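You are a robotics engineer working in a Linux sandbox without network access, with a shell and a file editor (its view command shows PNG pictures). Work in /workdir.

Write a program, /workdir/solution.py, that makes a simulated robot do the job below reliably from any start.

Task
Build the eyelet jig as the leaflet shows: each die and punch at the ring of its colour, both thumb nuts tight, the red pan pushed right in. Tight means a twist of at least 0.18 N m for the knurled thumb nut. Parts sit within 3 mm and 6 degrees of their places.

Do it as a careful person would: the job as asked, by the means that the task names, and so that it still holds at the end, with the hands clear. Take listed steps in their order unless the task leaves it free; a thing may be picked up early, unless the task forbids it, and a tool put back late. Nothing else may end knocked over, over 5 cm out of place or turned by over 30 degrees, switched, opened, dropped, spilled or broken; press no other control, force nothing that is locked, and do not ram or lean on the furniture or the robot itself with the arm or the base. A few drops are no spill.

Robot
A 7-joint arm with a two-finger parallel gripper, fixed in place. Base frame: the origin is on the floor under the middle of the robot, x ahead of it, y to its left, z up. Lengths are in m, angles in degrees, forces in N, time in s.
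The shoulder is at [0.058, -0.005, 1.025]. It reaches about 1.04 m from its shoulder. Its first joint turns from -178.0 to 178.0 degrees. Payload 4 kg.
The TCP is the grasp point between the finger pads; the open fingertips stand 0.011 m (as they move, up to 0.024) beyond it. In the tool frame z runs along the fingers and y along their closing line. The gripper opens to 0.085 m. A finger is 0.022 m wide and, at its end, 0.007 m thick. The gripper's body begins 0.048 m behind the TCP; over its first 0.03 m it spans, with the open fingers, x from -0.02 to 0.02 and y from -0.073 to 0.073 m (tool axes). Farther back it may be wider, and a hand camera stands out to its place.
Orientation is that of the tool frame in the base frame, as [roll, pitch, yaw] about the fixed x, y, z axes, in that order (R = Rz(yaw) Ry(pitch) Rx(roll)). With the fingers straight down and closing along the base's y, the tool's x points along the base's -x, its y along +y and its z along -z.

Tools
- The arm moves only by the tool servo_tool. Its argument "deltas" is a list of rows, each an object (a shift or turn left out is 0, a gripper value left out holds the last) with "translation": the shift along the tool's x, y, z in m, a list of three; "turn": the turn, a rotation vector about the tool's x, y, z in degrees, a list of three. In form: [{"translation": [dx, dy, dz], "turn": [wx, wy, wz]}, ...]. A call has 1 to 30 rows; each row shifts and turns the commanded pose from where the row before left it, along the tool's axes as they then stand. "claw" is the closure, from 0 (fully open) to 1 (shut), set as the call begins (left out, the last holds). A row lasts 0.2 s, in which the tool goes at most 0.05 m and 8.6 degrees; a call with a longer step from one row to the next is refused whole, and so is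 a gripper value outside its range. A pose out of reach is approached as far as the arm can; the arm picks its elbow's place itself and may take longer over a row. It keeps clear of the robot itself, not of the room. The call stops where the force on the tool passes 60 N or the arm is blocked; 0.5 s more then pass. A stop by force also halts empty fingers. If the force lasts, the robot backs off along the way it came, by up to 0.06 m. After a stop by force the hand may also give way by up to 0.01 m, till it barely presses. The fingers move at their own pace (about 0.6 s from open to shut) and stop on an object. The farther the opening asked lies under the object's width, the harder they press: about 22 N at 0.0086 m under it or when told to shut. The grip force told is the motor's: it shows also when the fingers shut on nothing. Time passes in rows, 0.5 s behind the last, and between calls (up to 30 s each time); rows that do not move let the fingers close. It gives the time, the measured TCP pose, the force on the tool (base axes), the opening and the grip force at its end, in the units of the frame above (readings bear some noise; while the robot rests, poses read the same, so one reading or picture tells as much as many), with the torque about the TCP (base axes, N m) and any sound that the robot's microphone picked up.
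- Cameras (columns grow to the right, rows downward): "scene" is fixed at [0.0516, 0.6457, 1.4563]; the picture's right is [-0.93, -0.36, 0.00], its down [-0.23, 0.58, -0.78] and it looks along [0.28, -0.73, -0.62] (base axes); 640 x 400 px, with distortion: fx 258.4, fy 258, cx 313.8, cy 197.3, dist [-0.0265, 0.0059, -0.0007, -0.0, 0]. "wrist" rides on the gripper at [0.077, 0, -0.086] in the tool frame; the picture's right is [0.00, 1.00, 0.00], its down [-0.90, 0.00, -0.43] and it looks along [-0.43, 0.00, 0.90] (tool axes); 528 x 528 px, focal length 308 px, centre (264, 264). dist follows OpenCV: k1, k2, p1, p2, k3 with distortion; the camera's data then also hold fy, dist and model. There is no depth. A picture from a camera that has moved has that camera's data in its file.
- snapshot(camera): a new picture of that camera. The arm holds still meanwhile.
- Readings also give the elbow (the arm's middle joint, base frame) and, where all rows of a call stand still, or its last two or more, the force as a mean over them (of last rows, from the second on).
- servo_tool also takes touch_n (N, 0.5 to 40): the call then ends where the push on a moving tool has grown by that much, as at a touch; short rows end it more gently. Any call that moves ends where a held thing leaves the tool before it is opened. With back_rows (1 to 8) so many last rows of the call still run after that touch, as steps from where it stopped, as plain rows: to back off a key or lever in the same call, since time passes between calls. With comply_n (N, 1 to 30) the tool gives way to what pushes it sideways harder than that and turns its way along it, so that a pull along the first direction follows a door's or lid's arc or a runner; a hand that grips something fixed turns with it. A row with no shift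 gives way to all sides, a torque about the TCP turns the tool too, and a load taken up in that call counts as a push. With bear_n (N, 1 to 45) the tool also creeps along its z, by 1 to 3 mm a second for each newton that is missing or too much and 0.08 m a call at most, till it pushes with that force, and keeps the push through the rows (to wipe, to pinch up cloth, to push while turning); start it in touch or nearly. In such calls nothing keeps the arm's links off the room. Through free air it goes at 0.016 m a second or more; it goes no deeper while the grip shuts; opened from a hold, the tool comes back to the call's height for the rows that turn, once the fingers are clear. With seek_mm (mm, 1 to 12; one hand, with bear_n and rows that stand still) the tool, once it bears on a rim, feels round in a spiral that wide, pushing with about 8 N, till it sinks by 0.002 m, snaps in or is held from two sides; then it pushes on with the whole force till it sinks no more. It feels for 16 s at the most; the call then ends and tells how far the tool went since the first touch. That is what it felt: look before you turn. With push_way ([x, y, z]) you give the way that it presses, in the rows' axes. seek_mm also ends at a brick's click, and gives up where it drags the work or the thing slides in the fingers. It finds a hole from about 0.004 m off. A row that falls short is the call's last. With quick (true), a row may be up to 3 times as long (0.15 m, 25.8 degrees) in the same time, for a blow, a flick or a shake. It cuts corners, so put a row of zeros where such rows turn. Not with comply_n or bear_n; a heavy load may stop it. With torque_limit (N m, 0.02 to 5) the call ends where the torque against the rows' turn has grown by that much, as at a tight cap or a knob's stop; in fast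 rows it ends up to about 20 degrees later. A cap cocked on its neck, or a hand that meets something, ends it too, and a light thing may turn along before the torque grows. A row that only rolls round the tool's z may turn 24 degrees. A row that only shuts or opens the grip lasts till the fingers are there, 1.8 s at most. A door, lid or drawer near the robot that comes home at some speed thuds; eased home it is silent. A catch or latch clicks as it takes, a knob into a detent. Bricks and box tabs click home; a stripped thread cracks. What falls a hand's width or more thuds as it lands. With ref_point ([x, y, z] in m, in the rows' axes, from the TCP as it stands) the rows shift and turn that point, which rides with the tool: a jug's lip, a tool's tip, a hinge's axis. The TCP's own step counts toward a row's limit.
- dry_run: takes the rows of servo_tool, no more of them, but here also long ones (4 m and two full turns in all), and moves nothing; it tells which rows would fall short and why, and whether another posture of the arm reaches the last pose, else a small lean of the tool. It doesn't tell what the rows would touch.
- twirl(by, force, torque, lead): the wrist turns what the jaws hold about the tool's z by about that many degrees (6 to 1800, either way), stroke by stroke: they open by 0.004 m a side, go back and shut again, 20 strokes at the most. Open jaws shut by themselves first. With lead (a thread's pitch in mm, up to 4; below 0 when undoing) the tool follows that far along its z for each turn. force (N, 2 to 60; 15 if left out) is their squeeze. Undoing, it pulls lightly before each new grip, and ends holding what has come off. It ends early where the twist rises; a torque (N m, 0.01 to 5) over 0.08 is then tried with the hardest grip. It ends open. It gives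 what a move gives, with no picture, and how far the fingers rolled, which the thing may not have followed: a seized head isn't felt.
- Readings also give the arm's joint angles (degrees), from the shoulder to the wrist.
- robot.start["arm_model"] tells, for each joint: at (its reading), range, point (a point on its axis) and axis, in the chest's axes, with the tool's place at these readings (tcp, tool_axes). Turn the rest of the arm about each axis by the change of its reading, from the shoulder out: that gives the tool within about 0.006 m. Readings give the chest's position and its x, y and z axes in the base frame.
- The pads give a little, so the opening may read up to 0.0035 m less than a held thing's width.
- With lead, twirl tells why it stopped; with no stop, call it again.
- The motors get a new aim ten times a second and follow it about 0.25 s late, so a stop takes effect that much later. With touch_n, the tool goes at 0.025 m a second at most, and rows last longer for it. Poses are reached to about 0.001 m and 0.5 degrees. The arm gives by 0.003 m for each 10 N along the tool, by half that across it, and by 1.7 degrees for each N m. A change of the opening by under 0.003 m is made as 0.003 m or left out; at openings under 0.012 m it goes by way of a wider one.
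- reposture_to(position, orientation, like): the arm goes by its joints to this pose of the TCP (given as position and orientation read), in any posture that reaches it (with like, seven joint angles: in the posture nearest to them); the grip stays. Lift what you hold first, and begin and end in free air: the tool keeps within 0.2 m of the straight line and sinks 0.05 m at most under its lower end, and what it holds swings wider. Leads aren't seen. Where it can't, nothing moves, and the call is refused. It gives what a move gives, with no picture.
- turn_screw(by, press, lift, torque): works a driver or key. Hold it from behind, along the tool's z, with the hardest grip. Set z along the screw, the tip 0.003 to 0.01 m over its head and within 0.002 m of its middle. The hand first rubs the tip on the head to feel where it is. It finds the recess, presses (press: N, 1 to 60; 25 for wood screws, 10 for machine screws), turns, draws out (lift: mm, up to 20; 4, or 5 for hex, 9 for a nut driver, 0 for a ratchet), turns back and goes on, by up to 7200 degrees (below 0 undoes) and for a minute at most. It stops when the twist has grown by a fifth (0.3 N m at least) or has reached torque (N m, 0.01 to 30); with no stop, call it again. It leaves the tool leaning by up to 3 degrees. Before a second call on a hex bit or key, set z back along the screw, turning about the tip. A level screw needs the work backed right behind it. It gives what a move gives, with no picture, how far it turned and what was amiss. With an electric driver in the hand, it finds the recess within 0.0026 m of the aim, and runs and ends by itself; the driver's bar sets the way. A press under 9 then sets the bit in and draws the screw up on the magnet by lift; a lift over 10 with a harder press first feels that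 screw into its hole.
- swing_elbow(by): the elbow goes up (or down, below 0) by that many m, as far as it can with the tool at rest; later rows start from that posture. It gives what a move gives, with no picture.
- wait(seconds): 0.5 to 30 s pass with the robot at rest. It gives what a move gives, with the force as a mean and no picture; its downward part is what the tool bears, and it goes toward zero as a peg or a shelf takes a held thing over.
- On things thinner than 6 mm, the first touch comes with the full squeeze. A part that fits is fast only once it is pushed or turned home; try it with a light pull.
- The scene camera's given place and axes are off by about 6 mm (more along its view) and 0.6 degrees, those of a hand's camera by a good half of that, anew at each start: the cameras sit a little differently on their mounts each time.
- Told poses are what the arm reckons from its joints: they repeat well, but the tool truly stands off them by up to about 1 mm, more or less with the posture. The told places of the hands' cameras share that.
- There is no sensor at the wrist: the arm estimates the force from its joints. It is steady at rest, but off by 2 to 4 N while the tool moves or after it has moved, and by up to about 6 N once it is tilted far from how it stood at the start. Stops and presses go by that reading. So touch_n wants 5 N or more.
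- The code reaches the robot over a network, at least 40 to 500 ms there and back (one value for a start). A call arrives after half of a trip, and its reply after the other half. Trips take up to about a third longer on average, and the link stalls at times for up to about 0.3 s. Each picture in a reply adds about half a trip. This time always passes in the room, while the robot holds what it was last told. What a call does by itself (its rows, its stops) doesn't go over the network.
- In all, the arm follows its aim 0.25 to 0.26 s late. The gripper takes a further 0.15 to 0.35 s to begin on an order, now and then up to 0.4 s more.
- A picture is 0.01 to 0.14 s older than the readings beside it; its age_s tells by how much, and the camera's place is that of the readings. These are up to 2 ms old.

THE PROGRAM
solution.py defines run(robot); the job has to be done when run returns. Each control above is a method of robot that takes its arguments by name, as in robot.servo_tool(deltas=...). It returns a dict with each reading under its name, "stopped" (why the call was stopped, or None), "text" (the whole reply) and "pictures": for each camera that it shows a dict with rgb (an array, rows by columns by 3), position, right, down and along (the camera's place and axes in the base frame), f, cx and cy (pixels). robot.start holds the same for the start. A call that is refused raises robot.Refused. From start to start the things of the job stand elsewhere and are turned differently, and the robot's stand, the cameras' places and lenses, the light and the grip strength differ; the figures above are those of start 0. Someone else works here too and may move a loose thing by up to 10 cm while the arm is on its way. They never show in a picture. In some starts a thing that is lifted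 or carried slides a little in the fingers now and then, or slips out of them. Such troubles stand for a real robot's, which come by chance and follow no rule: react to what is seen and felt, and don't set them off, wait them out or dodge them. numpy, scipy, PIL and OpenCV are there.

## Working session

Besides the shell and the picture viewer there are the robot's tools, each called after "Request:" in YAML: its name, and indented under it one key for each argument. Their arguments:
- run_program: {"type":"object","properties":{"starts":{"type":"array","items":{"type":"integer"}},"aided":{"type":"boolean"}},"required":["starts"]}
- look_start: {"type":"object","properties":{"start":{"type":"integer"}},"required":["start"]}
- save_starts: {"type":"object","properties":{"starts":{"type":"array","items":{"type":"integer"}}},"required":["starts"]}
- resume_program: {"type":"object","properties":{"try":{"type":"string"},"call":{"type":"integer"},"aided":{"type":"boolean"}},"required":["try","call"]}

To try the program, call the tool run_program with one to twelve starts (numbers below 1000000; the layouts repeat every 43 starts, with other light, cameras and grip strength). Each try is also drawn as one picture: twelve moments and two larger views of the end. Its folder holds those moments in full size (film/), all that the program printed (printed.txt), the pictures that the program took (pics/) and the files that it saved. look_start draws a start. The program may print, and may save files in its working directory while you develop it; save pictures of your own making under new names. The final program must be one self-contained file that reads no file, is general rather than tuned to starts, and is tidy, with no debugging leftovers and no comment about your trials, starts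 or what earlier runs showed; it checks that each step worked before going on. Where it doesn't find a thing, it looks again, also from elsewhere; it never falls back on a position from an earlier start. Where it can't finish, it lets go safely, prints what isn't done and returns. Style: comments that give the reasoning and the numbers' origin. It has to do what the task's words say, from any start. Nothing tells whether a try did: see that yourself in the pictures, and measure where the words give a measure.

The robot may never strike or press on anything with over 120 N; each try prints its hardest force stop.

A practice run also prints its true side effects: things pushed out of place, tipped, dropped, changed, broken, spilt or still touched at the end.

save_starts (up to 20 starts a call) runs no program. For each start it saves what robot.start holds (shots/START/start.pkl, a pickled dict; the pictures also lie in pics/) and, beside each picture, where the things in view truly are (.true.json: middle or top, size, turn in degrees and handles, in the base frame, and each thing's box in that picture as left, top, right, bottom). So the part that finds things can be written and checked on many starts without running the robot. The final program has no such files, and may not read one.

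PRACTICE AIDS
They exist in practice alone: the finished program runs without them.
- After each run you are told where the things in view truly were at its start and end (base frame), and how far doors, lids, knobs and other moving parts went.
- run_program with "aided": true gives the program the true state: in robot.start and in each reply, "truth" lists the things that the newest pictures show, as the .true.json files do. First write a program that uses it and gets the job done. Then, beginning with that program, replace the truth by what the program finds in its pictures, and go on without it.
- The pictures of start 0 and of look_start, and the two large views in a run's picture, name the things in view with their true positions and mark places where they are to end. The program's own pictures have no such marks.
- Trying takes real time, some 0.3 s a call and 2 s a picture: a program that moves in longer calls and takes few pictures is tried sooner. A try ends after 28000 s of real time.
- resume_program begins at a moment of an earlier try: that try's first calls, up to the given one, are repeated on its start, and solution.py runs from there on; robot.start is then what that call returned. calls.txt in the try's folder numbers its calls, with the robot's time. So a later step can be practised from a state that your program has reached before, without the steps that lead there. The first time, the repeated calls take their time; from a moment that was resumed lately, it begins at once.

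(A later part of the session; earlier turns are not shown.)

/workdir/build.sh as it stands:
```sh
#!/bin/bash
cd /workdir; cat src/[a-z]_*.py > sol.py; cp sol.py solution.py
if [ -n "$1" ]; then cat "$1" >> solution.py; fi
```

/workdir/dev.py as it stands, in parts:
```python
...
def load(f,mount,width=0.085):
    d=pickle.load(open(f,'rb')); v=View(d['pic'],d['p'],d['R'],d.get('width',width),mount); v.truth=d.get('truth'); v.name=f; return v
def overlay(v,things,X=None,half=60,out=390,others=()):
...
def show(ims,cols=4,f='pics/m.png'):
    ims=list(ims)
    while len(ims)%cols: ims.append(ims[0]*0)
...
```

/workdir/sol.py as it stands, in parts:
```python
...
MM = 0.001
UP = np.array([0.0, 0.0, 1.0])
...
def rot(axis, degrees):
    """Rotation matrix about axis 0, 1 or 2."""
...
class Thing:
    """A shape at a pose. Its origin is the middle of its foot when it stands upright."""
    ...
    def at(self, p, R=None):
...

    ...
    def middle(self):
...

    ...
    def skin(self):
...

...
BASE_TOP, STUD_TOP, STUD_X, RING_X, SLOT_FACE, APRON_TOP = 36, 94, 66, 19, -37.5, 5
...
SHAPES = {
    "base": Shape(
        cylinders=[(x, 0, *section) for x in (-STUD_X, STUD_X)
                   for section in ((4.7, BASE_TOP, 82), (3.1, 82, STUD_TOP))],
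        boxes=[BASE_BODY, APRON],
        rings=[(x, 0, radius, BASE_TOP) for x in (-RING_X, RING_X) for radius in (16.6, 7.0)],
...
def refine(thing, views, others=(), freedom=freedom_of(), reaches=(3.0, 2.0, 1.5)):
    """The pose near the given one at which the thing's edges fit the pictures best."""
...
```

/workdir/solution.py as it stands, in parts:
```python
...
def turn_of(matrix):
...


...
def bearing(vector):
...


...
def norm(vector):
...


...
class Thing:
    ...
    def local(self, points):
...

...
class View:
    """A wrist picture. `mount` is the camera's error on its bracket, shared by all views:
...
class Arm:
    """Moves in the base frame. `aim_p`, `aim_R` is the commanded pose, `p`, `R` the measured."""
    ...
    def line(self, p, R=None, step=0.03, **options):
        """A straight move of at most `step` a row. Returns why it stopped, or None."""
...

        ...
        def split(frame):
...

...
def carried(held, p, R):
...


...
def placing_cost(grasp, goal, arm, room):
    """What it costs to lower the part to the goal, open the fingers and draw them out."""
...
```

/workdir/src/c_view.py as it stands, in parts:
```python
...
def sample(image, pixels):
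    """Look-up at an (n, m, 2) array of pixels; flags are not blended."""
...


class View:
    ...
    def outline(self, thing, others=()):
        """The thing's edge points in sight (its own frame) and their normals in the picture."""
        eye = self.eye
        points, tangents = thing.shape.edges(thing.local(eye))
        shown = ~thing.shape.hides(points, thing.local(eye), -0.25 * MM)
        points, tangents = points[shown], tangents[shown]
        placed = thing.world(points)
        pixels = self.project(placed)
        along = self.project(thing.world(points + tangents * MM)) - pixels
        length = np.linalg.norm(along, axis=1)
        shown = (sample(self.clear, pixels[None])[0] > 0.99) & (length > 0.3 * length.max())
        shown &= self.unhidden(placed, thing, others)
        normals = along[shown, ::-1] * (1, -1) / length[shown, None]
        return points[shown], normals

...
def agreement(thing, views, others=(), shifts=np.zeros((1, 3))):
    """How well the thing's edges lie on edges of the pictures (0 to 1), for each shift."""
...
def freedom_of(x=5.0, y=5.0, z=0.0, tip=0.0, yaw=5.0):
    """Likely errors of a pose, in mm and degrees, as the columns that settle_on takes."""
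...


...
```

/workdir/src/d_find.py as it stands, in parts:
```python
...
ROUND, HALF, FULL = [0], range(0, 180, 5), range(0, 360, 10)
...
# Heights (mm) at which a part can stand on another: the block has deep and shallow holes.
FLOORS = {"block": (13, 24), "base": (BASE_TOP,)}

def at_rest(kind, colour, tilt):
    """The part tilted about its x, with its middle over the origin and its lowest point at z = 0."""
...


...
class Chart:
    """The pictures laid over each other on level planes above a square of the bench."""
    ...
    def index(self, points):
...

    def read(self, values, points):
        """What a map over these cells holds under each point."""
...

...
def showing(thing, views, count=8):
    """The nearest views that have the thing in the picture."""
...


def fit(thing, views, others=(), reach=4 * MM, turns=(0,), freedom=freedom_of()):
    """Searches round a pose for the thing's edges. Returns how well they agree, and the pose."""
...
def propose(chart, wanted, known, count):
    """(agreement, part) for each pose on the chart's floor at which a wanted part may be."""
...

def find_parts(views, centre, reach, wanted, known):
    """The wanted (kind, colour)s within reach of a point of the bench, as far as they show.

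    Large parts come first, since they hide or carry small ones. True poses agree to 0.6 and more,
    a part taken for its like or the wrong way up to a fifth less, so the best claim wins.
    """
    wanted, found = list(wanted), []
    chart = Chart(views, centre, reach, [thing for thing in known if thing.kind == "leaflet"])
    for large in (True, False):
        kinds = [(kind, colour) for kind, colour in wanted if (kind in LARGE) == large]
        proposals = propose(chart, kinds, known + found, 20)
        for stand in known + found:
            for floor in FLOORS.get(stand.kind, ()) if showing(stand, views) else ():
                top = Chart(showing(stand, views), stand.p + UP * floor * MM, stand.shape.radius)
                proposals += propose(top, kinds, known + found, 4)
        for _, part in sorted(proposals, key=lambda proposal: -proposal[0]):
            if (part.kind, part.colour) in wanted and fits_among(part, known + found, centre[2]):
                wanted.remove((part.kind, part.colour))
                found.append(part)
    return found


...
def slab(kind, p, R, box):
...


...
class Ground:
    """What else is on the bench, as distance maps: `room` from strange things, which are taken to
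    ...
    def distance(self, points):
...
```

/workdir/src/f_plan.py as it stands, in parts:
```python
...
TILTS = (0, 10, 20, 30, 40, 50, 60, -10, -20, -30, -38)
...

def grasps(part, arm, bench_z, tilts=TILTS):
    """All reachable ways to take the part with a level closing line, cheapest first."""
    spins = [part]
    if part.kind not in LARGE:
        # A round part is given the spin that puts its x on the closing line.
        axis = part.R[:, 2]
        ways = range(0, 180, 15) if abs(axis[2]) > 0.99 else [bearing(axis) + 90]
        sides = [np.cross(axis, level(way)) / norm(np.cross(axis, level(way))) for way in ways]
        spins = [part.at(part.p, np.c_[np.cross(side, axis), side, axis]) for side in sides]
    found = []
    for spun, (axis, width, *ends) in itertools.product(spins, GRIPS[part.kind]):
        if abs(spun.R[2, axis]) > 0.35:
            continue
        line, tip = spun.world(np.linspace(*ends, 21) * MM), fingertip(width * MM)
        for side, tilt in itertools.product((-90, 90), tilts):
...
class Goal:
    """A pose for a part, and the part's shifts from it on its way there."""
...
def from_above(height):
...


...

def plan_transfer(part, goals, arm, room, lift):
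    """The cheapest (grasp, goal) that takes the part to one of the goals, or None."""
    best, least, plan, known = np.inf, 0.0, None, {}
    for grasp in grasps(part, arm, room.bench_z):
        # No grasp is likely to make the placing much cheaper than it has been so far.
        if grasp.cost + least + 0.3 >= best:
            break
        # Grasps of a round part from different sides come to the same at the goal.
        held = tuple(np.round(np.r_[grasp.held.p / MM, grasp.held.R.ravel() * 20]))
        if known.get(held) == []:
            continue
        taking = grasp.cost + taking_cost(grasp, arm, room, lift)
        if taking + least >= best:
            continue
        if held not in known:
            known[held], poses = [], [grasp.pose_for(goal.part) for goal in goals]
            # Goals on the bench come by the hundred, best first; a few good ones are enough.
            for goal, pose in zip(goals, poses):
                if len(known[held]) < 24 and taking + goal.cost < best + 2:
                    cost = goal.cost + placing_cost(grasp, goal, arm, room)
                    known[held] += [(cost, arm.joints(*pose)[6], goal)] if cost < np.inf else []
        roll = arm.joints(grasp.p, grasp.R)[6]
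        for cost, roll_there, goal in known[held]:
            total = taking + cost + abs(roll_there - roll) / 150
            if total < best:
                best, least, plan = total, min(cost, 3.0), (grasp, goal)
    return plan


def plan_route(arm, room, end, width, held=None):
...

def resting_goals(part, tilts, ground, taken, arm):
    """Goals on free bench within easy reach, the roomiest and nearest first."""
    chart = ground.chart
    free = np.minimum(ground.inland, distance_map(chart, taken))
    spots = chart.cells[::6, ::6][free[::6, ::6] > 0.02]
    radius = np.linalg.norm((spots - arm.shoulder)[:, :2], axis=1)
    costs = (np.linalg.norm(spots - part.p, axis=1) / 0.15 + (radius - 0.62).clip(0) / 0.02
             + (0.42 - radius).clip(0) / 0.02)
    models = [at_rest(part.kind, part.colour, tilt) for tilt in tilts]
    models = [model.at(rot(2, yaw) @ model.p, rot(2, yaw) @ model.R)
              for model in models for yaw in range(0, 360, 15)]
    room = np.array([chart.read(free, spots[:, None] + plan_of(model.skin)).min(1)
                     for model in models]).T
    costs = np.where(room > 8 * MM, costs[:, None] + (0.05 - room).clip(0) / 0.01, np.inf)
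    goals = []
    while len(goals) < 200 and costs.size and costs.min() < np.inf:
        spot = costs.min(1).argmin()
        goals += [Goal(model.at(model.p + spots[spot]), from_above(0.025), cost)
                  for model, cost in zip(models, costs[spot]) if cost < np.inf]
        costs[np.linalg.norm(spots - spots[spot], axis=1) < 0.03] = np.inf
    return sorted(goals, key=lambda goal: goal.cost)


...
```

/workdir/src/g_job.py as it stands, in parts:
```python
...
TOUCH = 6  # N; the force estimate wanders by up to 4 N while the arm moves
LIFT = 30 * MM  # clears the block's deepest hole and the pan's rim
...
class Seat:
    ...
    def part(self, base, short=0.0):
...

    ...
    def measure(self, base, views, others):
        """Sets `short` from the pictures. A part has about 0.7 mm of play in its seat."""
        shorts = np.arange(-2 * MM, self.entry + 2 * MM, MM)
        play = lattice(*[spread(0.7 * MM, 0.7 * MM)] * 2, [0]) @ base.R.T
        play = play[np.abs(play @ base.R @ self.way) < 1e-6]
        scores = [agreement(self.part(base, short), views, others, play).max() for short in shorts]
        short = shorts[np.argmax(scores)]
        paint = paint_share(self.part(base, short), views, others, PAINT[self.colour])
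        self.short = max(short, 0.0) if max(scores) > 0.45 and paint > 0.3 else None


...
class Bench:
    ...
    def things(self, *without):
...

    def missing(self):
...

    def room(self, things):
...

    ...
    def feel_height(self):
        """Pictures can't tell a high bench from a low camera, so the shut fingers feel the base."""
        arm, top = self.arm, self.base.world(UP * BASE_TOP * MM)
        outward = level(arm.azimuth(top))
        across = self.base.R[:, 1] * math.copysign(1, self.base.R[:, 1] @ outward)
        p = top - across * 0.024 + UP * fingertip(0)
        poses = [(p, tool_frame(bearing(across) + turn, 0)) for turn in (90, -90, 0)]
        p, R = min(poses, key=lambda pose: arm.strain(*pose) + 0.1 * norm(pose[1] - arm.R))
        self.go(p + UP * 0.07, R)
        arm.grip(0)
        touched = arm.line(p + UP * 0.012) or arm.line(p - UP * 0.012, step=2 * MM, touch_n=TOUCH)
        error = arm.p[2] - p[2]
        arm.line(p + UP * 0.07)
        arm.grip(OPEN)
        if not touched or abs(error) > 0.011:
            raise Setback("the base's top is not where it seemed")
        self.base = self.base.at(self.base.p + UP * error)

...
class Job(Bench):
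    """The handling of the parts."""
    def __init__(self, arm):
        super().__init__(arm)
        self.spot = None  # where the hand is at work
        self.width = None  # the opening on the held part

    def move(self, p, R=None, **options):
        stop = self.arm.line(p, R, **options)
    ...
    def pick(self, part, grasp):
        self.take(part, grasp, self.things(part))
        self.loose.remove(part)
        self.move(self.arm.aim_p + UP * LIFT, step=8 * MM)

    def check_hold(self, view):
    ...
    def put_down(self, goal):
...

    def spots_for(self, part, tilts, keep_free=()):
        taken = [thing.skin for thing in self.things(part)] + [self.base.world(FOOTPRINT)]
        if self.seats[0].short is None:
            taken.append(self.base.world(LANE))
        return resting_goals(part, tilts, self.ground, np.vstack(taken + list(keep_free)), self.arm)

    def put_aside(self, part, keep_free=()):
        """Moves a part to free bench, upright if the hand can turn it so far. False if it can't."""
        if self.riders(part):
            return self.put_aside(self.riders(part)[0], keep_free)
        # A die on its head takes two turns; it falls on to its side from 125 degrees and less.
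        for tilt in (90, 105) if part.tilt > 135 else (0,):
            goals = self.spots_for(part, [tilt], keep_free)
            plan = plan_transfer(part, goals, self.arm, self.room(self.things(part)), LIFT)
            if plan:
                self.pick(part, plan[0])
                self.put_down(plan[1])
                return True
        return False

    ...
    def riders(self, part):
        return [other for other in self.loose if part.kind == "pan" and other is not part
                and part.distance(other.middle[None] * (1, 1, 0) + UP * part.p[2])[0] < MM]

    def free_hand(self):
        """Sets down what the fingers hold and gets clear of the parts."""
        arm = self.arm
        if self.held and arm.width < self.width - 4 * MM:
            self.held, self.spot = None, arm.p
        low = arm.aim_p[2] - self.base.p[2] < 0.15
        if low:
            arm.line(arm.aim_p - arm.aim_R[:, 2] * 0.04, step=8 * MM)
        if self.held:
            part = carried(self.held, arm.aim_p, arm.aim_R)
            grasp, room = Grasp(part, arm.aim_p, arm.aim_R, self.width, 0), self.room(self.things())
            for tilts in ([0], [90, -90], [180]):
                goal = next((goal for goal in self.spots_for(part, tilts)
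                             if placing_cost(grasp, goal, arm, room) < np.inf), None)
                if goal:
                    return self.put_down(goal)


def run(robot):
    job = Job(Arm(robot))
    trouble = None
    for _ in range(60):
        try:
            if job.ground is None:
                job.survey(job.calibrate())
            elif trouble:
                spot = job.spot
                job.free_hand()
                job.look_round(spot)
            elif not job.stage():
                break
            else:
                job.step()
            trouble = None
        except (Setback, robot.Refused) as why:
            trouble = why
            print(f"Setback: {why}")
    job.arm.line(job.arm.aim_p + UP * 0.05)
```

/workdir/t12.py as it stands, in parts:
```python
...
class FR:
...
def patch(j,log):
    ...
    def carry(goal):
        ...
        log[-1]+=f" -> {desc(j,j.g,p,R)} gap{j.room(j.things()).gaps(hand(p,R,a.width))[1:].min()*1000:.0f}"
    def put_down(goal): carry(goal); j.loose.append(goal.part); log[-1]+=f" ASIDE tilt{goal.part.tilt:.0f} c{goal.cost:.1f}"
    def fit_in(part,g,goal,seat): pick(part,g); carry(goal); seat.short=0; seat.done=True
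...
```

```bash
cd /workdir && export OMP_NUM_THREADS=1; python - <<'E'
p='/workdir/src/f_plan.py'; s=open(p).read()
s=s.replace('def grasps(part, arm, bench_z, tilts=TILTS):','def grasps(part, arm, bench_z, tilts=TILTS, step=15):').replace('ways = range(0, 180, 15) if','ways = range(0, 180, step) if')
s=s.replace('''def plan_transfer(part, goals, arm, room, lift):''','''def plan_transfer(part, goals, arm, room, lift, step=15):''').replace('''    for grasp in grasps(part, arm, room.bench_z):
        # No grasp''','''    for grasp in grasps(part, arm, room.bench_z, step=step):
        # No grasp''')
s=s.replace('''                best, least, plan = total, min(cost, 3.0), (grasp, goal)
    return plan
''','''                best, least, plan = total, min(cost, 3.0), (grasp, goal)
    # A part in a nook may be open to a narrow range of headings only.
    return plan if plan or known or step == 5 else plan_transfer(part, goals, arm, room, lift, 5)
''')
s=s.replace('def resting_goals(part, tilts, ground, taken, arm):','def resting_goals(part, tilts, drop, ground, taken, arm):').replace("Goal(model.at(model.p + spots[spot]), from_above(0.025), cost)","Goal(model.at(model.p + spots[spot] + UP * drop), from_above(0.025), cost)")
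open(p,'w').write(s)
p='/workdir/src/g_job.py'; s=open(p).read()
s=s.replace('''        for tilt in (90, 105) if part.tilt > 135 else (0,):
            goals = self.spots_for(part, [tilt], keep_free)
''','''        for tilt, drop in ((105, 1.5), (105, 4), (180, 0)) if part.tilt > 135 else ((0, 0),):
            goals = self.spots_for(part, [tilt], keep_free, drop * MM)
''').replace("def spots_for(self, part, tilts, keep_free=()):","def spots_for(self, part, tilts, keep_free=(), drop=0.0):").replace("resting_goals(part, tilts, self.ground, np.vstack(taken + list(keep_free)), self.arm)","resting_goals(part, tilts, drop, self.ground, np.vstack([*taken, *keep_free]), self.arm)")
open(p,'w').write(s)
p='/workdir/src/d_find.py'; s=open(p).read()
s=s.replace('''FLOORS = {"block": (13, 24), "base": (BASE_TOP,)}''','''FLOORS = {"pan": (3,), "block": (5, 13, 24), "base": (APRON_TOP, BASE_TOP)}''')
s=s.replace('''                top = Chart(showing(stand, views), stand.p + UP * floor * MM, stand.shape.radius)
                proposals += propose(top, kinds, known + found, 4)
''','''                if floor > 6:
                    top = Chart(showing(stand, views), stand.p + UP * floor * MM, stand.shape.radius)
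                    proposals += propose(top, kinds, known + found, 4)
''').replace('''                found.append(part)
    return found
''','''                found.append(grounded(part, views, known + found, centre[2]))
    return found
''').replace('''def find_parts(''','''def stands_on(part, stand):
    return stand.distance(np.r_[part.middle[:2], stand.p[2]][None])[0] < MM


def grounded(part, views, others, bench_z):
    """The part set on the floor under it: pictures give its height to 2 mm only."""
    floors = [floor * MM for stand in others if stands_on(part, stand)
              for floor in FLOORS.get(stand.kind, ())]
    error = min((part.skin[:, 2].min() - bench_z - floor for floor in floors or [0]), key=abs)
    if abs(error) > 2.5 * MM:
        return part
    return refine(part.at(part.p - UP * error), showing(part, views), others, reaches=(2.0, 1.5))


def find_parts(''')
open(p,'w').write(s)
p='/workdir/src/g_job.py'; s=open(p).read()
s=s.replace('''        return [other for other in self.loose if part.kind == "pan" and other is not part
                and part.distance(other.middle[None] * (1, 1, 0) + UP * part.p[2])[0] < MM]''','''        return [other for other in self.loose
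                if part.kind in FLOORS and other is not part and stands_on(other, part)]''')
open(p,'w').write(s)
p='/workdir/t12.py'; s=open(p).read()
s=s.replace("carry(goal); j.loose.append(goal.part);","""carry(goal); g=goal.part; m=at_rest(g.kind,g.colour,68); Rz=rot(2,g.yaw); j.loose.append(g if abs(g.tilt-105)>1 else m.at(np.r_[g.middle[:2],j.base.p[2]]+Rz@m.p,Rz@m.R));""")
open(p,'w').write(s)
E
./build.sh;  (for i in 3 5; do timeout 250 python t12.py $i $((i+1)); done > o1.txt 2>&1 &  for i in 13; do timeout 250 python t12.py $i $((i+1)); done > o2.txt 2>&1; wait); cat o1.txt o2.txt
```

```text
runs/012_start48 5 1 15
  black die    180 h92 t50 r0.60 s0.0 c13.7 gap6 -> h64 t-25 r0.51 s0.0 gap19 ASIDE tilt105 c0.7 6s
runs/012_start56 13 1 14
  spacer         0 h-119 t0 r0.48 s0.0 c0.0 gap11 -> h-121 t0 r0.44 s0.0 gap13 ASIDE tilt0 c1.6 0s
  brass die    180 h-125 t-38 r0.52 s0.0 c12.7 gap6 -> h-112 t37 r0.51 s0.0 gap11 ASIDE tilt105 c0.2 5s
runs/012_start83 40 1 14
  brass die      0 h53 t0 r0.52 s0.0 c1.3 gap6 -> h47 t0 r0.56 s0.0 gap33 ASIDE tilt0 c0.5 2s
```

```bash
cd /workdir && cat > x_debug.py <<'E'


# ---- debugging only ----
import pickle, builtins, time, traceback
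np.set_printoptions(precision=1, suppress=True, linewidth=200)
_L = open('log.txt', 'w'); _J = []; _N = [0]; _D = [0]; _META = []
def log(*a):
    t = _J[0].arm.reply['time_s'] if _J else 0
    builtins.print(f"{t:6.1f} " + '  ' * _D[0], *a, file=_L, flush=True)
def print(*a):
    log('PRINT', *a); builtins.print(*a)
def _s(x):
    if isinstance(x, Thing): return f"<{x} {x.p*1000} y{x.yaw:.0f} t{x.tilt:.0f}>"
    if isinstance(x, Seat): return f"[{x.colour} {x.kind} {x.place[0]*1000:.0f}]"
    if isinstance(x, Grasp): return f"G(h{bearing(x.R[:,0]):.0f} t{np.degrees(np.arcsin(x.R[2,0])):.0f} held{x.held.p*1000})"
    if isinstance(x, Goal): return 'Goal' + _s(x.part)
    if isinstance(x, (bool, float, int, str, np.bool_)) or x is None: return str(x)
    return '.'
def _wrap(cls, name, after=None):
    f = getattr(cls, name)
    def g(self, *a, **k):
        if not _J: _J.append(self)
        log(name, *map(_s, a)); _D[0] += 1
        try:
            r = f(self, *a, **k)
            if after: log('->', after(self, r, *a))
            return r
        finally: _D[0] -= 1
    setattr(cls, name, g)
for n in 'find_base calibrate survey look_round pick put_down put_aside clear_round slide fit_in fasten free_hand line_up let_go'.split(): _wrap(Job, n)
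_wrap(Job, 'fit_mount', lambda s, r, *a: f"{_s(s.base)} {s.arm.mount[:3]*1000} {np.degrees(s.arm.mount[3:])}")
_wrap(Job, 'feel_height', lambda s, r: _s(s.base))
_wrap(Job, 'take_stock', lambda s, r, *a: ' '.join(map(_s, s.things())) + f" missing {s.missing()}")
_wrap(Job, 'take', lambda s, r, *a: f"w{s.width*1000:.1f} held{s.held.p*1000}")
_wrap(Job, 'drive', lambda s, r, seat: f"{r} rel{s.base.local(carried(s.held,s.arm.p,s.arm.R).p)*1000-seat.place*1000}")
_wrap(Job, 'inspect', lambda s, r, seat: f"short {seat.short*1000:.1f}")
_wrap(Job, 'screw_down', lambda s, r: r)
def _fwrap(name, show):
    f = globals()[name]
    def g(*a, **k):
        r = f(*a, **k)
        if sys._getframe(1).f_code.co_name in ('take', 'check_base', 'check_hold', 'put_down', 'take_stock'):
            log(name, show(r, *a))
            if name in ('fit', 'fit_held'): _META.append(dict(fn=sys._getframe(1).f_code.co_name, n=_N[0], before=_plain(a[0]), after=_plain(r[1]), score=r[0], others=[_plain(o) for o in a[2]]))
        return r
    globals()[name] = g
import sys
def _plain(t): return (t.kind, t.p, t.R, t.colour)
def _diff(r, t, *a):
    R = _J[0].arm.R
    return f"{t} {r[0]:.2f} d{(r[1].p-t.p)@R*1000} turn{np.degrees(turn_of(r[1].R@t.R.T)@R)}"
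_fwrap('fit', _diff); _fwrap('fit_held', _diff)
_look = Arm.look
def look(self):
    o = self.robot.snapshot(camera="wrist"); pic = o["pictures"]["wrist"]; _N[0] += 1
    cv2.imwrite(f'v{_N[0]:03d}.png', pic['rgb'][:, :, ::-1])
    _META.append(dict(fn='look', n=_N[0], pic={k: v for k, v in pic.items() if k != 'rgb'}, p=self.p, R=self.R, width=self.width, mount=self.mount.copy(), truth=o.get('truth')))
    pickle.dump(_META, open('meta.pk', 'wb'))
    if _J[0].ground: log('look', _N[0])
    return View(pic, self.p, self.R, self.width, self.mount)
Arm.look = look
_read = Arm.read; _C = [0]
def read(self, o):
    r = _read(self, o); _C[0] += 1
    extra = [l for l in o['text'].split('\n') if l.split(':')[0] not in ('time_s','position','orientation','ft_force','torque','grip_width','grip_force','joint angles','elbow','chest position','chest axes','stops so far','mean force') and not l.startswith('joints allow') and l.strip()]
    if _J and (extra or o['stopped']): log('  !', self.p*1000, 'F', o['ft_force'], [e[:90] for e in extra])
    if _J: builtins.print(f"{o['time_s']:.1f} #{_C[0]+_N[0]-1}", sys._getframe(1).f_code.co_name, self.p*1000, 'F', o['ft_force'], 'T', o['torque'], 'w', o['grip_width'], 'q', o['joint angles'], o['stopped'] or '', file=_K, flush=True)
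    return r
_K = open('moves.txt', 'w'); Arm.read = read
_run = run
def run(robot):
    t = time.process_time()
    try: _run(robot)
    except Exception: log(traceback.format_exc()); raise
    finally:
        pickle.dump(_META, open('meta.pk', 'wb')); builtins.print('cpu', round(time.process_time() - t), 'looks', _N[0], 'done', sum(s.done for s in _J[0].seats))
E
./build.sh x_debug.py; python -c "import ast;ast.parse(open('solution.py').read())"; sed -i 's/for _ in range(60):/for _ in range(22):/' solution.py
```

```text
(no output)
```

Request:
run_program:
  starts: [2]
  aided: true

```text
start 2: the program ran to its end; ended at 683 s after 260 calls; force stops 0; side effects: none; picture: runs/013_start2/film.png
truly, at the start (base frame, m): eyelet jig base middle [0.631, 0.069, 0.787], turned -81.0 degrees; slug pan middle [0.513, 0.133, 0.747], turned -177.0 degrees; brass die middle [0.617, 0.2, 0.763], turned -81.0 degrees; brass punch middle [0.661, 0.257, 0.778], turned -81.0 degrees; black die middle [0.57, 0.337, 0.75], turned 133.0 degrees; black punch middle [0.669, 0.208, 0.778], turned -81.0 degrees; guide bridge middle [0.519, -0.074, 0.748], turned -94.0 degrees; spacer tube middle [0.573, -0.073, 0.755], turned 22.0 degrees; spacer tube middle [0.486, 0.041, 0.755], turned -88.0 degrees; knurled thumb nut middle [0.642, -0.112, 0.747], turned 42.0 degrees; knurled thumb nut middle [0.582, -0.127, 0.747], turned -26.0 degrees; punch block middle [0.639, 0.228, 0.752], turned -81.0 degrees; red collar template middle [0.446, 0.479, 0.752], turned -65.0 degrees; large pocket template middle [0.527, 0.48, 0.752], turned 10.0 degrees; small pocket template middle [0.607, 0.48, 0.752], turned -165.0 degrees; cuff template middle [0.687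, 0.48, 0.752], turned -82.0 degrees
truly, at the end (base frame, m): eyelet jig base middle [0.631, 0.069, 0.787], turned -81.0 degrees; slug pan middle [0.554, 0.057, 0.751], turned -82.0 degrees; black die middle [0.57, 0.337, 0.75], turned 133.0 degrees; guide bridge middle [0.519, -0.074, 0.748], turned -94.0 degrees; spacer tube middle [0.573, -0.073, 0.755], turned 22.0 degrees; spacer tube middle [0.486, 0.041, 0.755], turned -88.0 degrees; knurled thumb nut middle [0.642, -0.112, 0.747], turned 42.0 degrees; knurled thumb nut middle [0.582, -0.127, 0.747], turned -26.0 degrees; punch block middle [0.639, 0.228, 0.752], turned -81.0 degrees; eyelet jig leaflet middle [0.836, 0.069, 0.88], turned -89.0 degrees; tension disc middle [0.653, -0.23, 0.761], turned 90.0 degrees; disc peg board middle [0.627, -0.255, 0.753], turned -90.0 degrees; tension disc middle [0.705, -0.23, 0.761], turned 90.0 degrees; large pocket template middle [0.527, 0.48, 0.752], turned 10.0 degrees; small pocket template middle [0.607, 0.48, 0.752], turned -165.0 degrees; red collar template middle [0.446, 0.479, 0.752], turned -65.0 degrees
Setback: the base is not where it was
Setback: stopped in row 10: the force on the tool changed by as much as was asked; the commanded pose now lies on the row's line, as far along as the tool got
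Setback: stopped in row 10: the force on the tool changed by as much as was asked; the commanded pose now lies on the row's line, as far along as the tool got
Setback: stopped in row 10: the force on the tool changed by as much as was asked; the commanded pose now lies on the row's line, as far along as the tool got
Setback: stopped in row 10: the force on the tool changed by as much as was asked; the commanded pose now lies on the row's line, as far along as the tool got
Setback: stopped in row 9: the force on the tool changed by as much as was asked; the commanded pose now lies on the row's line, as far along as the tool got
Setback: stopped in row 9: the force on the tool changed by as much as was asked; the commanded pose now lies on the row's line, as far along as the tool got
Setback: stopped in row 10: the force on the tool changed by as much as was asked; the commanded pose now lies on the row's line, as far along as the tool got
Setback: stopped in row 10: the force on the tool changed by as much as was asked; the commanded pose now lies on the row's line, as far along as the tool got
Setback: stopped in row 10: the force on the tool changed by as much as was asked; the commanded pose now lies on the row's line, as far along as the tool got
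Setback: stopped in row 10: the force on the tool changed by as much as was asked; the commanded pose now lies on the row's line, as far along as the tool got
cpu 43 looks 67 done 0
```

```bash
cd /workdir; cut -c1-900 runs/013_start2/log.txt | head -90
```

```text
   0.0  calibrate
   0.0    find_base
  31.7    fit_mount . .
  31.7      -> <base [642.6  70.2 730.8] y-82 t0> [-1.7  0.8  3.9] [ 0.7 -0.3 -0.2]
  31.7    feel_height
  40.8        ! [619.   67.  799.7] F [1.5, -0.7, 0.5] ['stopped in row 5: the force on the tool changed by as much as was asked; the commanded pos']
  44.2      -> <base [642.6  70.2 739.7] y-82 t0>
  85.3    fit_mount . .
  85.3      -> <base [642.7  70.2 739.7] y-81 t0> [-2.2  3.3 -3.9] [ 0.4 -0.2 -0.3]
  85.3  survey .
  85.3    take_stock . . 0.34
  85.3      fit base 0.83 d[ 0. -0. -0.] turn[-0. -0.  0.]
  85.3      -> <base [642.6  70.3 739.7] y-81 t0> <bridge [518.8 -74.4 739.7] y86 t0> <pan [513.4 120.1 739.7] y-177 t0> <block [639.7 228.3 739.7] y8 t0> <spacer [485.6  40.4 739.7] y0 t0> <spacer [572.2 -74.  739.7] y0 t0> <brass die [617.1 198.7 752.7] y0 t0> <black punch [668.9 206.5 744.7] y-0 t0> <black die [569.8 336.3 739.7] y-0 t0> <nut [ 581.6 -128.1  739.7] y1 t0> <nut [ 641.7 -112.9  739.7] y1 t0> <brass punch [661.6 256.  744.7] y0 t0> missing []
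  85.3  fit_in <pan [513.4 120.1 739.7] y-177 t0> G(h-87 t0 held[49.  0. 26.]) Goal<pan [636.2  69.3 745.9] y-81 t0> [red pan 0]
  85.3    pick <pan [513.4 120.1 739.7] y-177 t0> G(h-87 t0 held[49.  0. 26.])
  85.3      take <pan [513.4 120.1 739.7] y-177 t0> G(h-87 t0 held[49.  0. 26.]) .
 117.5        look 16
 117.5        fit pan 0.83 d[ 0.7 -1.5  0. ] turn[ 0.   0.  -1.4]
 128.4        -> w12.0 held[48.9  0.  25.7]
 130.1    line_up Goal<pan [636.2  69.3 745.9] y-81 t0>
 138.1      look 17
 138.1      fit_held pan 0.75 d[-0.7  0.2 -0.3] turn[0. 0. 0.]
 138.1      fit base 0.00 d[-2.3  1.7  0. ] turn[0. 0. 0.]
 138.1  PRINT Setback: the base is not where it was
 138.1  free_hand
 141.0  look_round .
 151.5    look 18
 159.4    look 19
 167.6    look 20
 175.4    look 21
 175.4    take_stock . . 0.08
 175.4      fit base 0.73 d[ 0.1  0.  -0. ] turn[-0. -0. -0.]
 175.4      -> <base [642.6  70.2 739.7] y-81 t0> <bridge [518.8 -74.4 739.7] y86 t0> <block [639.7 228.3 739.7] y8 t0> <spacer [485.6  40.4 739.7] y0 t0> <spacer [572.2 -74.  739.7] y0 t0> <brass die [617.1 198.7 752.7] y0 t0> <black punch [668.9 206.5 744.7] y-0 t0> <black die [569.8 336.3 739.7] y-0 t0> <nut [ 581.6 -128.1  739.7] y1 t0> <nut [ 641.7 -112.9  739.7] y1 t0> <brass punch [661.6 256.  744.7] y0 t0> <pan [574.9  60.  744.7] y-81 t0> missing []
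 175.4  fasten [red pan 0]
 175.4    take <pan [574.9  60.  744.7] y-81 t0> G(h9 t0 held[49. -0. 26.]) .
 187.9      look 22
 187.9      fit pan 0.71 d[-1.  1. -0.] turn[0.  0.  0.5]
 196.2        ! [525.2  52.1 780.9] F [-0.9, -1.0, 1.4] ['stopped in row 10: the force on the tool changed by as much as was asked; the commanded po']
 196.2  PRINT Setback: stopped in row 10: the force on the tool changed by as much as was asked; the commanded pose now lies on the row's line, as far along as the tool got
 196.2  free_hand
 198.3  look_round .
 209.4    look 23
 215.0    look 24
 224.0    look 25
 231.6    look 26
 231.6    take_stock . . 0.08
 231.6      fit base 0.81 d[ 0.  -0.1  0. ] turn[0. 0. 0.]
 231.6      -> <base [642.7  70.1 739.7] y-81 t0> <bridge [518.8 -74.4 739.7] y86 t0> <block [639.7 228.3 739.7] y8 t0> <spacer [572.2 -74.  739.7] y0 t0> <brass die [617.1 198.7 752.7] y0 t0> <black punch [668.9 206.5 744.7] y-0 t0> <black die [569.8 336.3 739.7] y-0 t0> <nut [ 581.6 -128.1  739.7] y1 t0> <nut [ 641.7 -112.9  739.7] y1 t0> <brass punch [661.6 256.  744.7] y0 t0> <spacer [485.6  40.3 739.7] y0 t0> <pan [573.9  59.8 744.7] y-81 t0> missing []
 231.6  fasten [red pan 0]
 231.6    take <pan [573.9  59.8 744.7] y-81 t0> G(h9 t0 held[49.  0. 26.]) .
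 244.9      look 27
 244.9      fit pan 0.73 d[0.2 0.2 0. ] turn[ 0.   0.  -0.1]
 250.8        ! [524.4  51.9 780.7] F [-1.0, -0.9, 0.0] ['stopped in row 10: the force on the tool changed by as much as was asked; the commanded po']
 250.8  PRINT Setback: stopped in row 10: the force on the tool changed by as much as was asked; the commanded pose now lies on the row's line, as far along as the tool got
 250.8  free_hand
 253.0  look_round .
 263.9    look 28
 269.6    look 29
 278.7    look 30
 286.3    look 31
 286.3    take_stock . . 0.08
 286.3      fit base 0.81 d[ 0.   0.1 -0. ] turn[-0. -0. -0.]
 286.3      -> <base [642.5  70.2 739.7] y-81 t0> <bridge [518.8 -74.4 739.7] y86 t0> <block [639.7 228.3 739.7] y8 t0> <spacer [572.2 -74.  739.7] y0 t0> <brass die [617.1 198.7 752.7] y0 t0> <black punch [668.9 206.5 744.7] y-0 t0> <black die [569.8 336.3 739.7] y-0 t0> <nut [ 581.6 -128.1  739.7] y1 t0> <nut [ 641.7 -112.9  739.7] y1 t0> <brass punch [661.6 256.  744.7] y0 t0> <spacer [485.5  40.4 739.7] y0 t0> <pan [573.8  59.8 744.7] y-81 t0> missing []
 286.3  fasten [red pan 0]
 286.3    take <pan [573.8  59.8 744.7] y-81 t0> G(h9 t0 held[49. -0. 26.]) .
 299.4      look 32
 299.4      fit pan 0.70 d[ 0.2  0.2 -0. ] turn[-0.  0. -0.]
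 307.5        ! [524.4  51.9 780.5] F [0.1, -2.2, 1.8] ['stopped in row 10: the force on the tool changed by as much as was asked; the commanded po']
 307.5  PRINT Setback: stopped in row 10: the force on the tool changed by as much as was asked; the commanded pose now lies on the row's line, as far along as the tool got
 307.5  free_hand
 309.4  look_round .
 320.2    look 33
 325.8    look 34
 334.8    look 35
 342.6    look 36
 342.6    take_stock . . 0.08
 342.6      fit base 0.81 d[-0.2 -0.1  0.1] turn[0. 0. 0.]
 342.6      -> <base [642.7  70.3 739.7] y-81 t0> <bridge [518.8 -74.4 739.7] y86 t0> <block [639.7 228.3 739.7] y8 t0> <spacer [572.2 -74.  739.7] y0 t0> <brass die [617.1 198.7 752.7] y0 t0> <black punch [668.9 206.5 744.7] y-0 t0> <black die [569.8 336.3 739.7] y-0 t0> <nut [ 581.6 -128.1  739.7] y1 t0> <nut [ 641.7 -112.9  739.7] y1 t0> <brass punch [661.6 256.  744.7] y0 t0> <spacer [485.5  40.5 739.7] y0 t0> <pan [574.   60.  744.7] y-81 t0> missing []
 342.6  fasten [red pan 0]
 342.6    take <pan [574.   60.  744.7] y-81 t0> G(h9 t0 held[49. -0. 26.]) .
 355.8      look 37
 355.8      fit pan 0.71 d[-0.  1.  0.] turn[-0.  -0.   0.4]
 360.5        ! [525.4  52.  780.6] F [-1.0, -1.6, 0.0] ['stopped in row 10: the force on the tool changed by as much as was asked; the commanded po']
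 360.5  PRINT Setback: stopped in row 10: the force on the tool changed by as much as was asked; the commanded pose now lies on the row's line, as far along as the tool got
 360.5  free_hand
 362.5  look_round .
 373.2    look 38
 379.0    look 39
 387.8    look 40
 395.4    look 41
```

```bash
cd /workdir && cat >> dev.py <<'E'
def meta(D): return pickle.load(open(D+'/meta.pk','rb'))
def view_of(D,n,M=None):
    m=[x for x in (M or meta(D)) if x['fn']=='look' and x['n']==n][0]; pic=dict(m['pic']); pic['rgb']=cv2.imread(f'{D}/v{n:03d}.png')[:,:,::-1].copy()
    v=View(pic,m['p'],m['R'],m['width'],m['mount']); v.truth=m['truth']; return v
def T_(t): return Thing(t[0],t[1],t[2],t[3]) if t[0] in SHAPES else None
def rundir(s): return sorted(glob.glob(f'runs/*_start{s}'))[-1] if '_' not in str(s) else 'runs/'+s
E
cat > vw.py <<'E'
# vw.py run n[:zoom] ... : pictures with the fits made in them
from dev import *
import sys
D=rundir(sys.argv[1]); M=meta(D); ims=[]
for a in sys.argv[2:]:
    n,*z=a.split(':'); n=int(n); v=view_of(D,n,M); F=[x for x in M if x['fn']!='look' and x['n']==n]; th=[T_(x['after']) for x in F]
    ims.append(overlay(v,th,th[0].middle if z and th else None,int(z[0]) if z else 60,500 if len(sys.argv)<6 else 390,[T_(o) for x in F[:1] for o in x['others'] if o[0] not in [t.kind for t in th]]))
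show(ims,min(len(ims),3 if len(ims)<4 else 4))
E
python vw.py 2 16 17 22
```

```text
(no output)
```

View /workdir/pics/m.png

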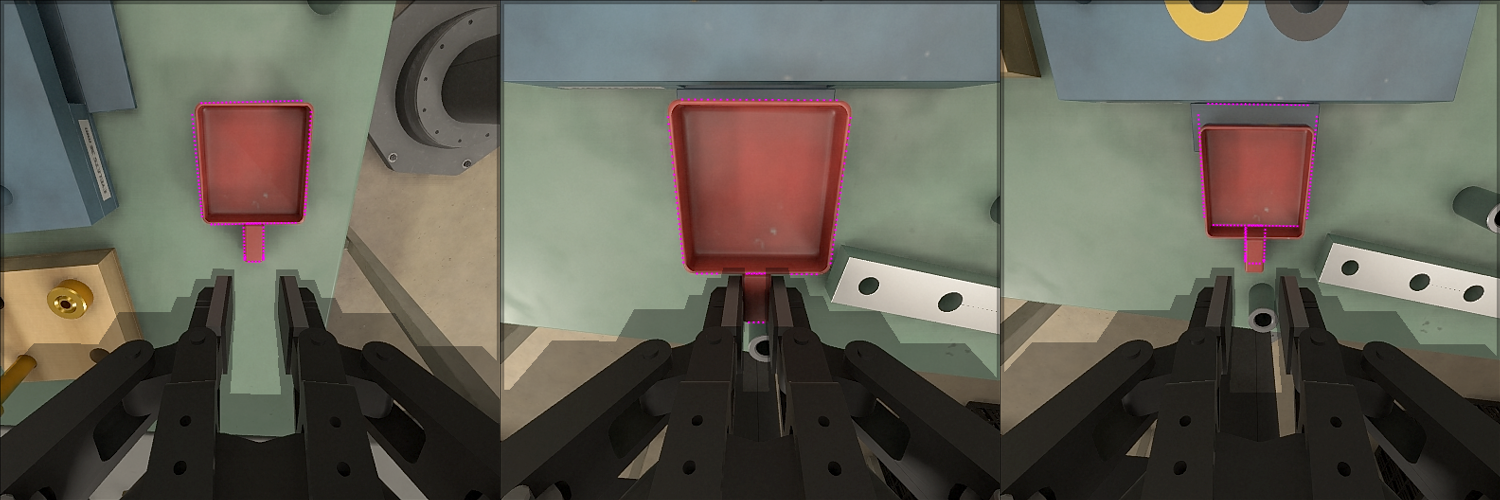

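```bash
cd /workdir && python - <<'E'
p='/workdir/src/c_view.py'; s=open(p).read()
s=s.replace('''        shown = (sample(self.clear, pixels[None])[0] > 0.99) & (length > 0.3 * length.max())
''','''        # An edge that points at the camera has no direction in the picture.
        full = self.focal[0] * MM / np.linalg.norm(placed - eye, axis=1)
        shown = (sample(self.clear, pixels[None])[0] > 0.99) & (length > 0.35 * full)
''')
open(p,'w').write(s)
p='/workdir/src/d_find.py'; s=open(p).read()
s=s.replace('''    """The part set on the floor under it: pictures give its height to 2 mm only."""
''','''    """The part set on the floor under it: pictures give its height to 2 mm only."""
    views = showing(part, views)
    if part.kind in ("pan", "bridge"):
        # A long part may lie with one end on something.
        leaning = refine(part, views, others, freedom_of(z=3, tip=5), (4.0, 3.0, 2.0, 1.5))
        if agreement(leaning, views, others)[0] > agreement(part, views, others)[0] + 0.08:
            return leaning
''').replace("refine(part.at(part.p - UP * error), showing(part, views), others,","refine(part.at(part.p - UP * error), views, others,")
open(p,'w').write(s)
p='/workdir/src/g_job.py'; s=open(p).read()
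s=s.replace("shorts = np.arange(-2 * MM, self.entry + 2 * MM, MM)","shorts = np.arange(-2 * MM, self.entry + 20 * MM, MM)")
s=s.replace("        self.short = max(short, 0.0) if max(scores) > 0.45 and paint > 0.3 else None","        there = max(scores) > 0.45 and paint > 0.3 and short < self.entry - 1.5 * MM\n        self.short = max(short, 0.0) if there else None")
s=s.replace("arm.line(p + UP * 0.012) or arm.line(p - UP * 0.012, step=2 * MM, touch_n=TOUCH)","arm.line(p + UP * 0.025) or arm.line(p - UP * 0.02, step=2 * MM, touch_n=TOUCH)").replace("abs(error) > 0.011","abs(error) > 0.019")
s=s.replace('''        self.loose.remove(part)
''','''        self.loose.remove(part)
        self.origin = Goal(carried(self.held, self.arm.p, self.arm.R), from_above(LIFT))
''').replace('''        self.width = None  # the opening on the held part
''','''        self.width = None  # the opening on the held part
        self.origin = None  # where the held part was taken
''')
old=s[s.index("            for tilts in ([0], [90, -90], [180]):"):s.index("def run(robot)")]
s=s.replace(old,'''            goals = (goal for tilts in ([0], [90, -90], [180])
                     for goal in self.spots_for(part, tilts, drop=1.5 * MM)
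                     if placing_cost(grasp, goal, arm, room) < np.inf)
            self.put_down(next(goals, self.origin))


''')
open(p,'w').write(s)
p='/workdir/x_debug.py'; s=open(p).read()
s=s.replace("_run = run\n","""_step = Job.step
def step(self):
    n = _C[0] + _N[0] - 1; g = self.ground; v = g.chart.views, g.chart.flags, g.chart.layers; rb = self.arm.robot
    g.chart.views = g.chart.flags = g.chart.layers = self.arm.robot = None; rep = self.arm.reply; self.arm.reply = {k: x for k, x in rep.items() if k != 'pictures'}
    if not os.path.exists('ground.pk'): pickle.dump(g.__dict__ | dict(chart=g.chart.__dict__), open('ground.pk', 'wb'))
    pickle.dump(dict(arm=self.arm.__dict__, base=_plain(self.base), loose=[_plain(t) for t in self.loose], back=self.back, walls=[(w.kind, w.p, w.R, w.shape.boxes[0]) for w in self.walls], seats=[s.__dict__ for s in self.seats]), open(f'state{n}.pk', 'wb'))
    g.chart.views, g.chart.flags, g.chart.layers = v; self.arm.robot = rb; self.arm.reply = rep
    log('STEP', n); _step(self)
Job.step = step
def restore(robot, D, n):
    d = pickle.load(open(f'{D}/state{n}.pk', 'rb')); a = Arm.__new__(Arm); a.__dict__.update(d['arm']); a.robot = robot; j = Job(a)
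    j.base = Thing(*d['base']); j.loose = [Thing(*t) for t in d['loose']]; j.back = d['back']; j.walls = [slab(*w) for w in d['walls']]
    for s, x in zip(j.seats, d['seats']): s.__dict__.update(x)
    g = pickle.load(open(f'{D}/ground.pk', 'rb')); j.ground = Ground.__new__(Ground); c = Chart.__new__(Chart); c.__dict__.update(g['chart']); j.ground.__dict__.update(g, chart=c)
    _J.append(j); return j
import os
_run = run
""")
open(p,'w').write(s)
E
./build.sh x_debug.py;  sed -i 's/for _ in range(60):/for _ in range(22):/' solution.py; python vw.py 2 17; python - <<'E'
import sys; sys.path.insert(0,'/workdir')
from dev import *
D=rundir(2); M=meta(D); v=view_of(D,17,M); F=[x for x in M if x['fn']!='look' and x['n']==17]
b=T_(F[1]['before']); o=[T_(x) for x in F[1]['others']]
s,t=fit(b,[v],o,2*MM,ROUND,freedom_of(1.5,1.5,yaw=.5)); print(s,(t.p-b.p)*1000,t.yaw-b.yaw,len(v.outline(b,o)[0]))
E
```

```text
0.815732378620272 [0.23 0.47 0.  ] -0.0038034401140976115 129
```

Request:
run_program:
  starts: [2,9,11]
  aided: true

```text
start 2: the program ran to its end; ended at 1011 s after 328 calls; force stops 0; side effects: none; picture: runs/014_start2/film.png
truly, at the start (base frame, m): eyelet jig base middle [0.631, 0.069, 0.787], turned -81.0 degrees; slug pan middle [0.513, 0.133, 0.747], turned -177.0 degrees; brass die middle [0.617, 0.2, 0.763], turned -81.0 degrees; brass punch middle [0.661, 0.257, 0.778], turned -81.0 degrees; black die middle [0.57, 0.337, 0.75], turned 133.0 degrees; black punch middle [0.669, 0.208, 0.778], turned -81.0 degrees; guide bridge middle [0.519, -0.074, 0.748], turned -94.0 degrees; spacer tube middle [0.573, -0.073, 0.755], turned 22.0 degrees; spacer tube middle [0.486, 0.041, 0.755], turned -88.0 degrees; knurled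 thumb nut middle [0.642, -0.112, 0.747], turned 42.0 degrees; knurled thumb nut middle [0.582, -0.127, 0.747], turned -26.0 degrees; punch block middle [0.639, 0.228, 0.752], turned -81.0 degrees; red collar template middle [0.446, 0.479, 0.752], turned -65.0 degrees; large pocket template middle [0.527, 0.48, 0.752], turned 10.0 degrees; small pocket template middle [0.607, 0.48, 0.752], turned -165.0 degrees; cuff template middle [0.687, 0.48, 0.752], turned -82.0 degrees
truly, at the end (base frame, m): eyelet jig base middle [0.631, 0.069, 0.787], turned -81.0 degrees; slug pan middle [0.626, 0.069, 0.753], turned -81.0 degrees; brass die middle [0.641, 0.09, 0.775], turned -103.0 degrees; brass punch middle [0.64, 0.09, 0.819], turned -103.0 degrees; black die middle [0.646, 0.053, 0.775], turned 112.0 degrees; black punch middle [0.646, 0.052, 0.819], turned -88.0 degrees; guide bridge middle [0.643, 0.071, 0.814], turned -82.0 degrees; spacer tube middle [0.634, 0.137, 0.791], turned 14.0 degrees; spacer tube middle [0.652, 0.006, 0.791], turned -95.0 degrees; knurled thumb nut middle [0.633, 0.136, 0.829], turned 43.0 degrees; knurled thumb nut middle [0.653, 0.006, 0.829], turned -25.0 degrees; eyelet jig leaflet middle [0.836, 0.069, 0.88], turned -89.0 degrees; punch block middle [0.639, 0.228, 0.752], turned -81.0 degrees; tension disc middle [0.653, -0.23, 0.761], turned 90.0 degrees; tension disc middle [0.705, -0.23, 0.761], turned 90.0 degrees; disc peg board middle [0.627, -0.255, 0.753], turned -90.0 degrees
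Setback: the spacer has shifted in the fingers
cpu 44 looks 57 done 10

start 9: the program ran to its end; ended at 904 s after 308 calls; force stops 0; side effects: none; picture: runs/014_start9/film.png
truly, at the start (base frame, m): eyelet jig base middle [0.633, 0.037, 0.787], turned -87.0 degrees; slug pan middle [0.486, 0.126, 0.747], turned -18.0 degrees; brass die middle [0.519, 0.206, 0.75], turned -132.0 degrees; brass punch middle [0.677, 0.278, 0.773], turned -26.0 degrees; black die middle [0.529, 0.293, 0.75], turned -83.0 degrees; black punch middle [0.667, 0.177, 0.773], turned 31.0 degrees; guide bridge middle [0.477, -0.07, 0.748], turned -61.0 degrees; spacer tube middle [0.658, -0.091, 0.755], turned 83.0 degrees; spacer tube middle [0.676, -0.146, 0.755], turned -138.0 degrees; knurled thumb nut middle [0.574, -0.115, 0.747], turned 176.0 degrees; knurled thumb nut middle [0.569, -0.18, 0.747], turned -149.0 degrees; punch block middle [0.62, 0.235, 0.752], turned -91.0 degrees; eyelet jig leaflet middle [0.798, 0.084, 0.88], turned -89.0 degrees; tension disc middle [0.499, -0.28, 0.761], turned 90.0 degrees
truly, at the end (base frame, m): eyelet jig base middle [0.633, 0.037, 0.787], turned -88.0 degrees; slug pan middle [0.627, 0.037, 0.753], turned -88.0 degrees; brass die middle [0.644, 0.057, 0.775], turned -145.0 degrees; brass punch middle [0.643, 0.056, 0.819], turned -39.0 degrees; black die middle [0.645, 0.018, 0.775], turned -111.0 degrees; black punch middle [0.646, 0.018, 0.819], turned 19.0 degrees; guide bridge middle [0.645, 0.037, 0.814], turned -88.0 degrees; spacer tube middle [0.643, 0.103, 0.791], turned -121.0 degrees; knurled thumb nut middle [0.648, -0.029, 0.829], turned 170.0 degrees; knurled thumb nut middle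 [0.642, 0.103, 0.829], turned -134.0 degrees; eyelet jig leaflet middle [0.798, 0.084, 0.88], turned -89.0 degrees; punch block middle [0.62, 0.235, 0.752], turned -91.0 degrees; tension disc middle [0.655, -0.28, 0.761], turned 90.0 degrees; tension disc middle [0.603, -0.28, 0.761], turned 90.0 degrees; tension disc middle [0.551, -0.28, 0.761], turned 90.0 degrees; tension disc middle [0.499, -0.28, 0.761], turned 90.0 degrees
Setback: the arm does not reach its aim
cpu 45 looks 54 done 10

start 11: the program ran to its end; ended at 1013 s after 297 calls; force stops 0; side effects: none; picture: runs/014_start11/film.png
truly, at the start (base frame, m): eyelet jig base middle [0.66, 0.0, 0.787], turned -90.0 degrees; slug pan middle [0.54, 0.013, 0.747], turned 113.0 degrees; brass die middle [0.605, 0.172, 0.763], turned -105.0 degrees; brass punch middle [0.668, 0.207, 0.778], turned -105.0 degrees; black die middle [0.54, 0.198, 0.75], turned 43.0 degrees; black punch middle [0.683, 0.116, 0.773], turned 79.0 degrees; guide bridge middle [0.573, -0.263, 0.748], turned -174.0 degrees; spacer tube middle [0.517, -0.092, 0.755], turned -159.0 degrees; spacer tube middle [0.511, -0.174, 0.755], turned -41.0 degrees; knurled thumb nut middle [0.574, -0.086, 0.747], turned 96.0 degrees; knurled thumb nut middle [0.644, -0.166, 0.747], turned -68.0 degrees; punch block middle [0.637, 0.189, 0.752], turned -105.0 degrees
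truly, at the end (base frame, m): eyelet jig base middle [0.66, 0.0, 0.787], turned -90.0 degrees; slug pan middle [0.655, 0.0, 0.753], turned -90.0 degrees; brass die middle [0.672, 0.019, 0.775], turned -131.0 degrees; brass punch middle [0.672, 0.02, 0.819], turned -115.0 degrees; black die middle [0.673, -0.018, 0.775], turned 12.0 degrees; black punch middle [0.673, -0.018, 0.819], turned 64.0 degrees; guide bridge middle [0.672, 0.001, 0.814], turned -90.0 degrees; spacer tube middle [0.673, -0.065, 0.791], turned -147.0 degrees; spacer tube middle [0.673, 0.066, 0.791], turned -40.0 degrees; knurled thumb nut middle [0.672, -0.066, 0.829], turned 70.0 degrees; knurled thumb nut middle [0.672, 0.066, 0.829], turned -69.0 degrees; eyelet jig leaflet middle [0.849, -0.02, 0.88], turned -92.0 degrees; punch block middle [0.637, 0.189, 0.752], turned -105.0 degrees; tension disc middle [0.653, -0.33, 0.761], turned 90.0 degrees; tension disc middle [0.705, -0.33, 0.761], turned 90.0 degrees; tension disc middle [0.601, -0.33, 0.761], turned 90.0 degrees
Setback: the arm does not reach its aim
cpu 43 looks 54 done 10
```

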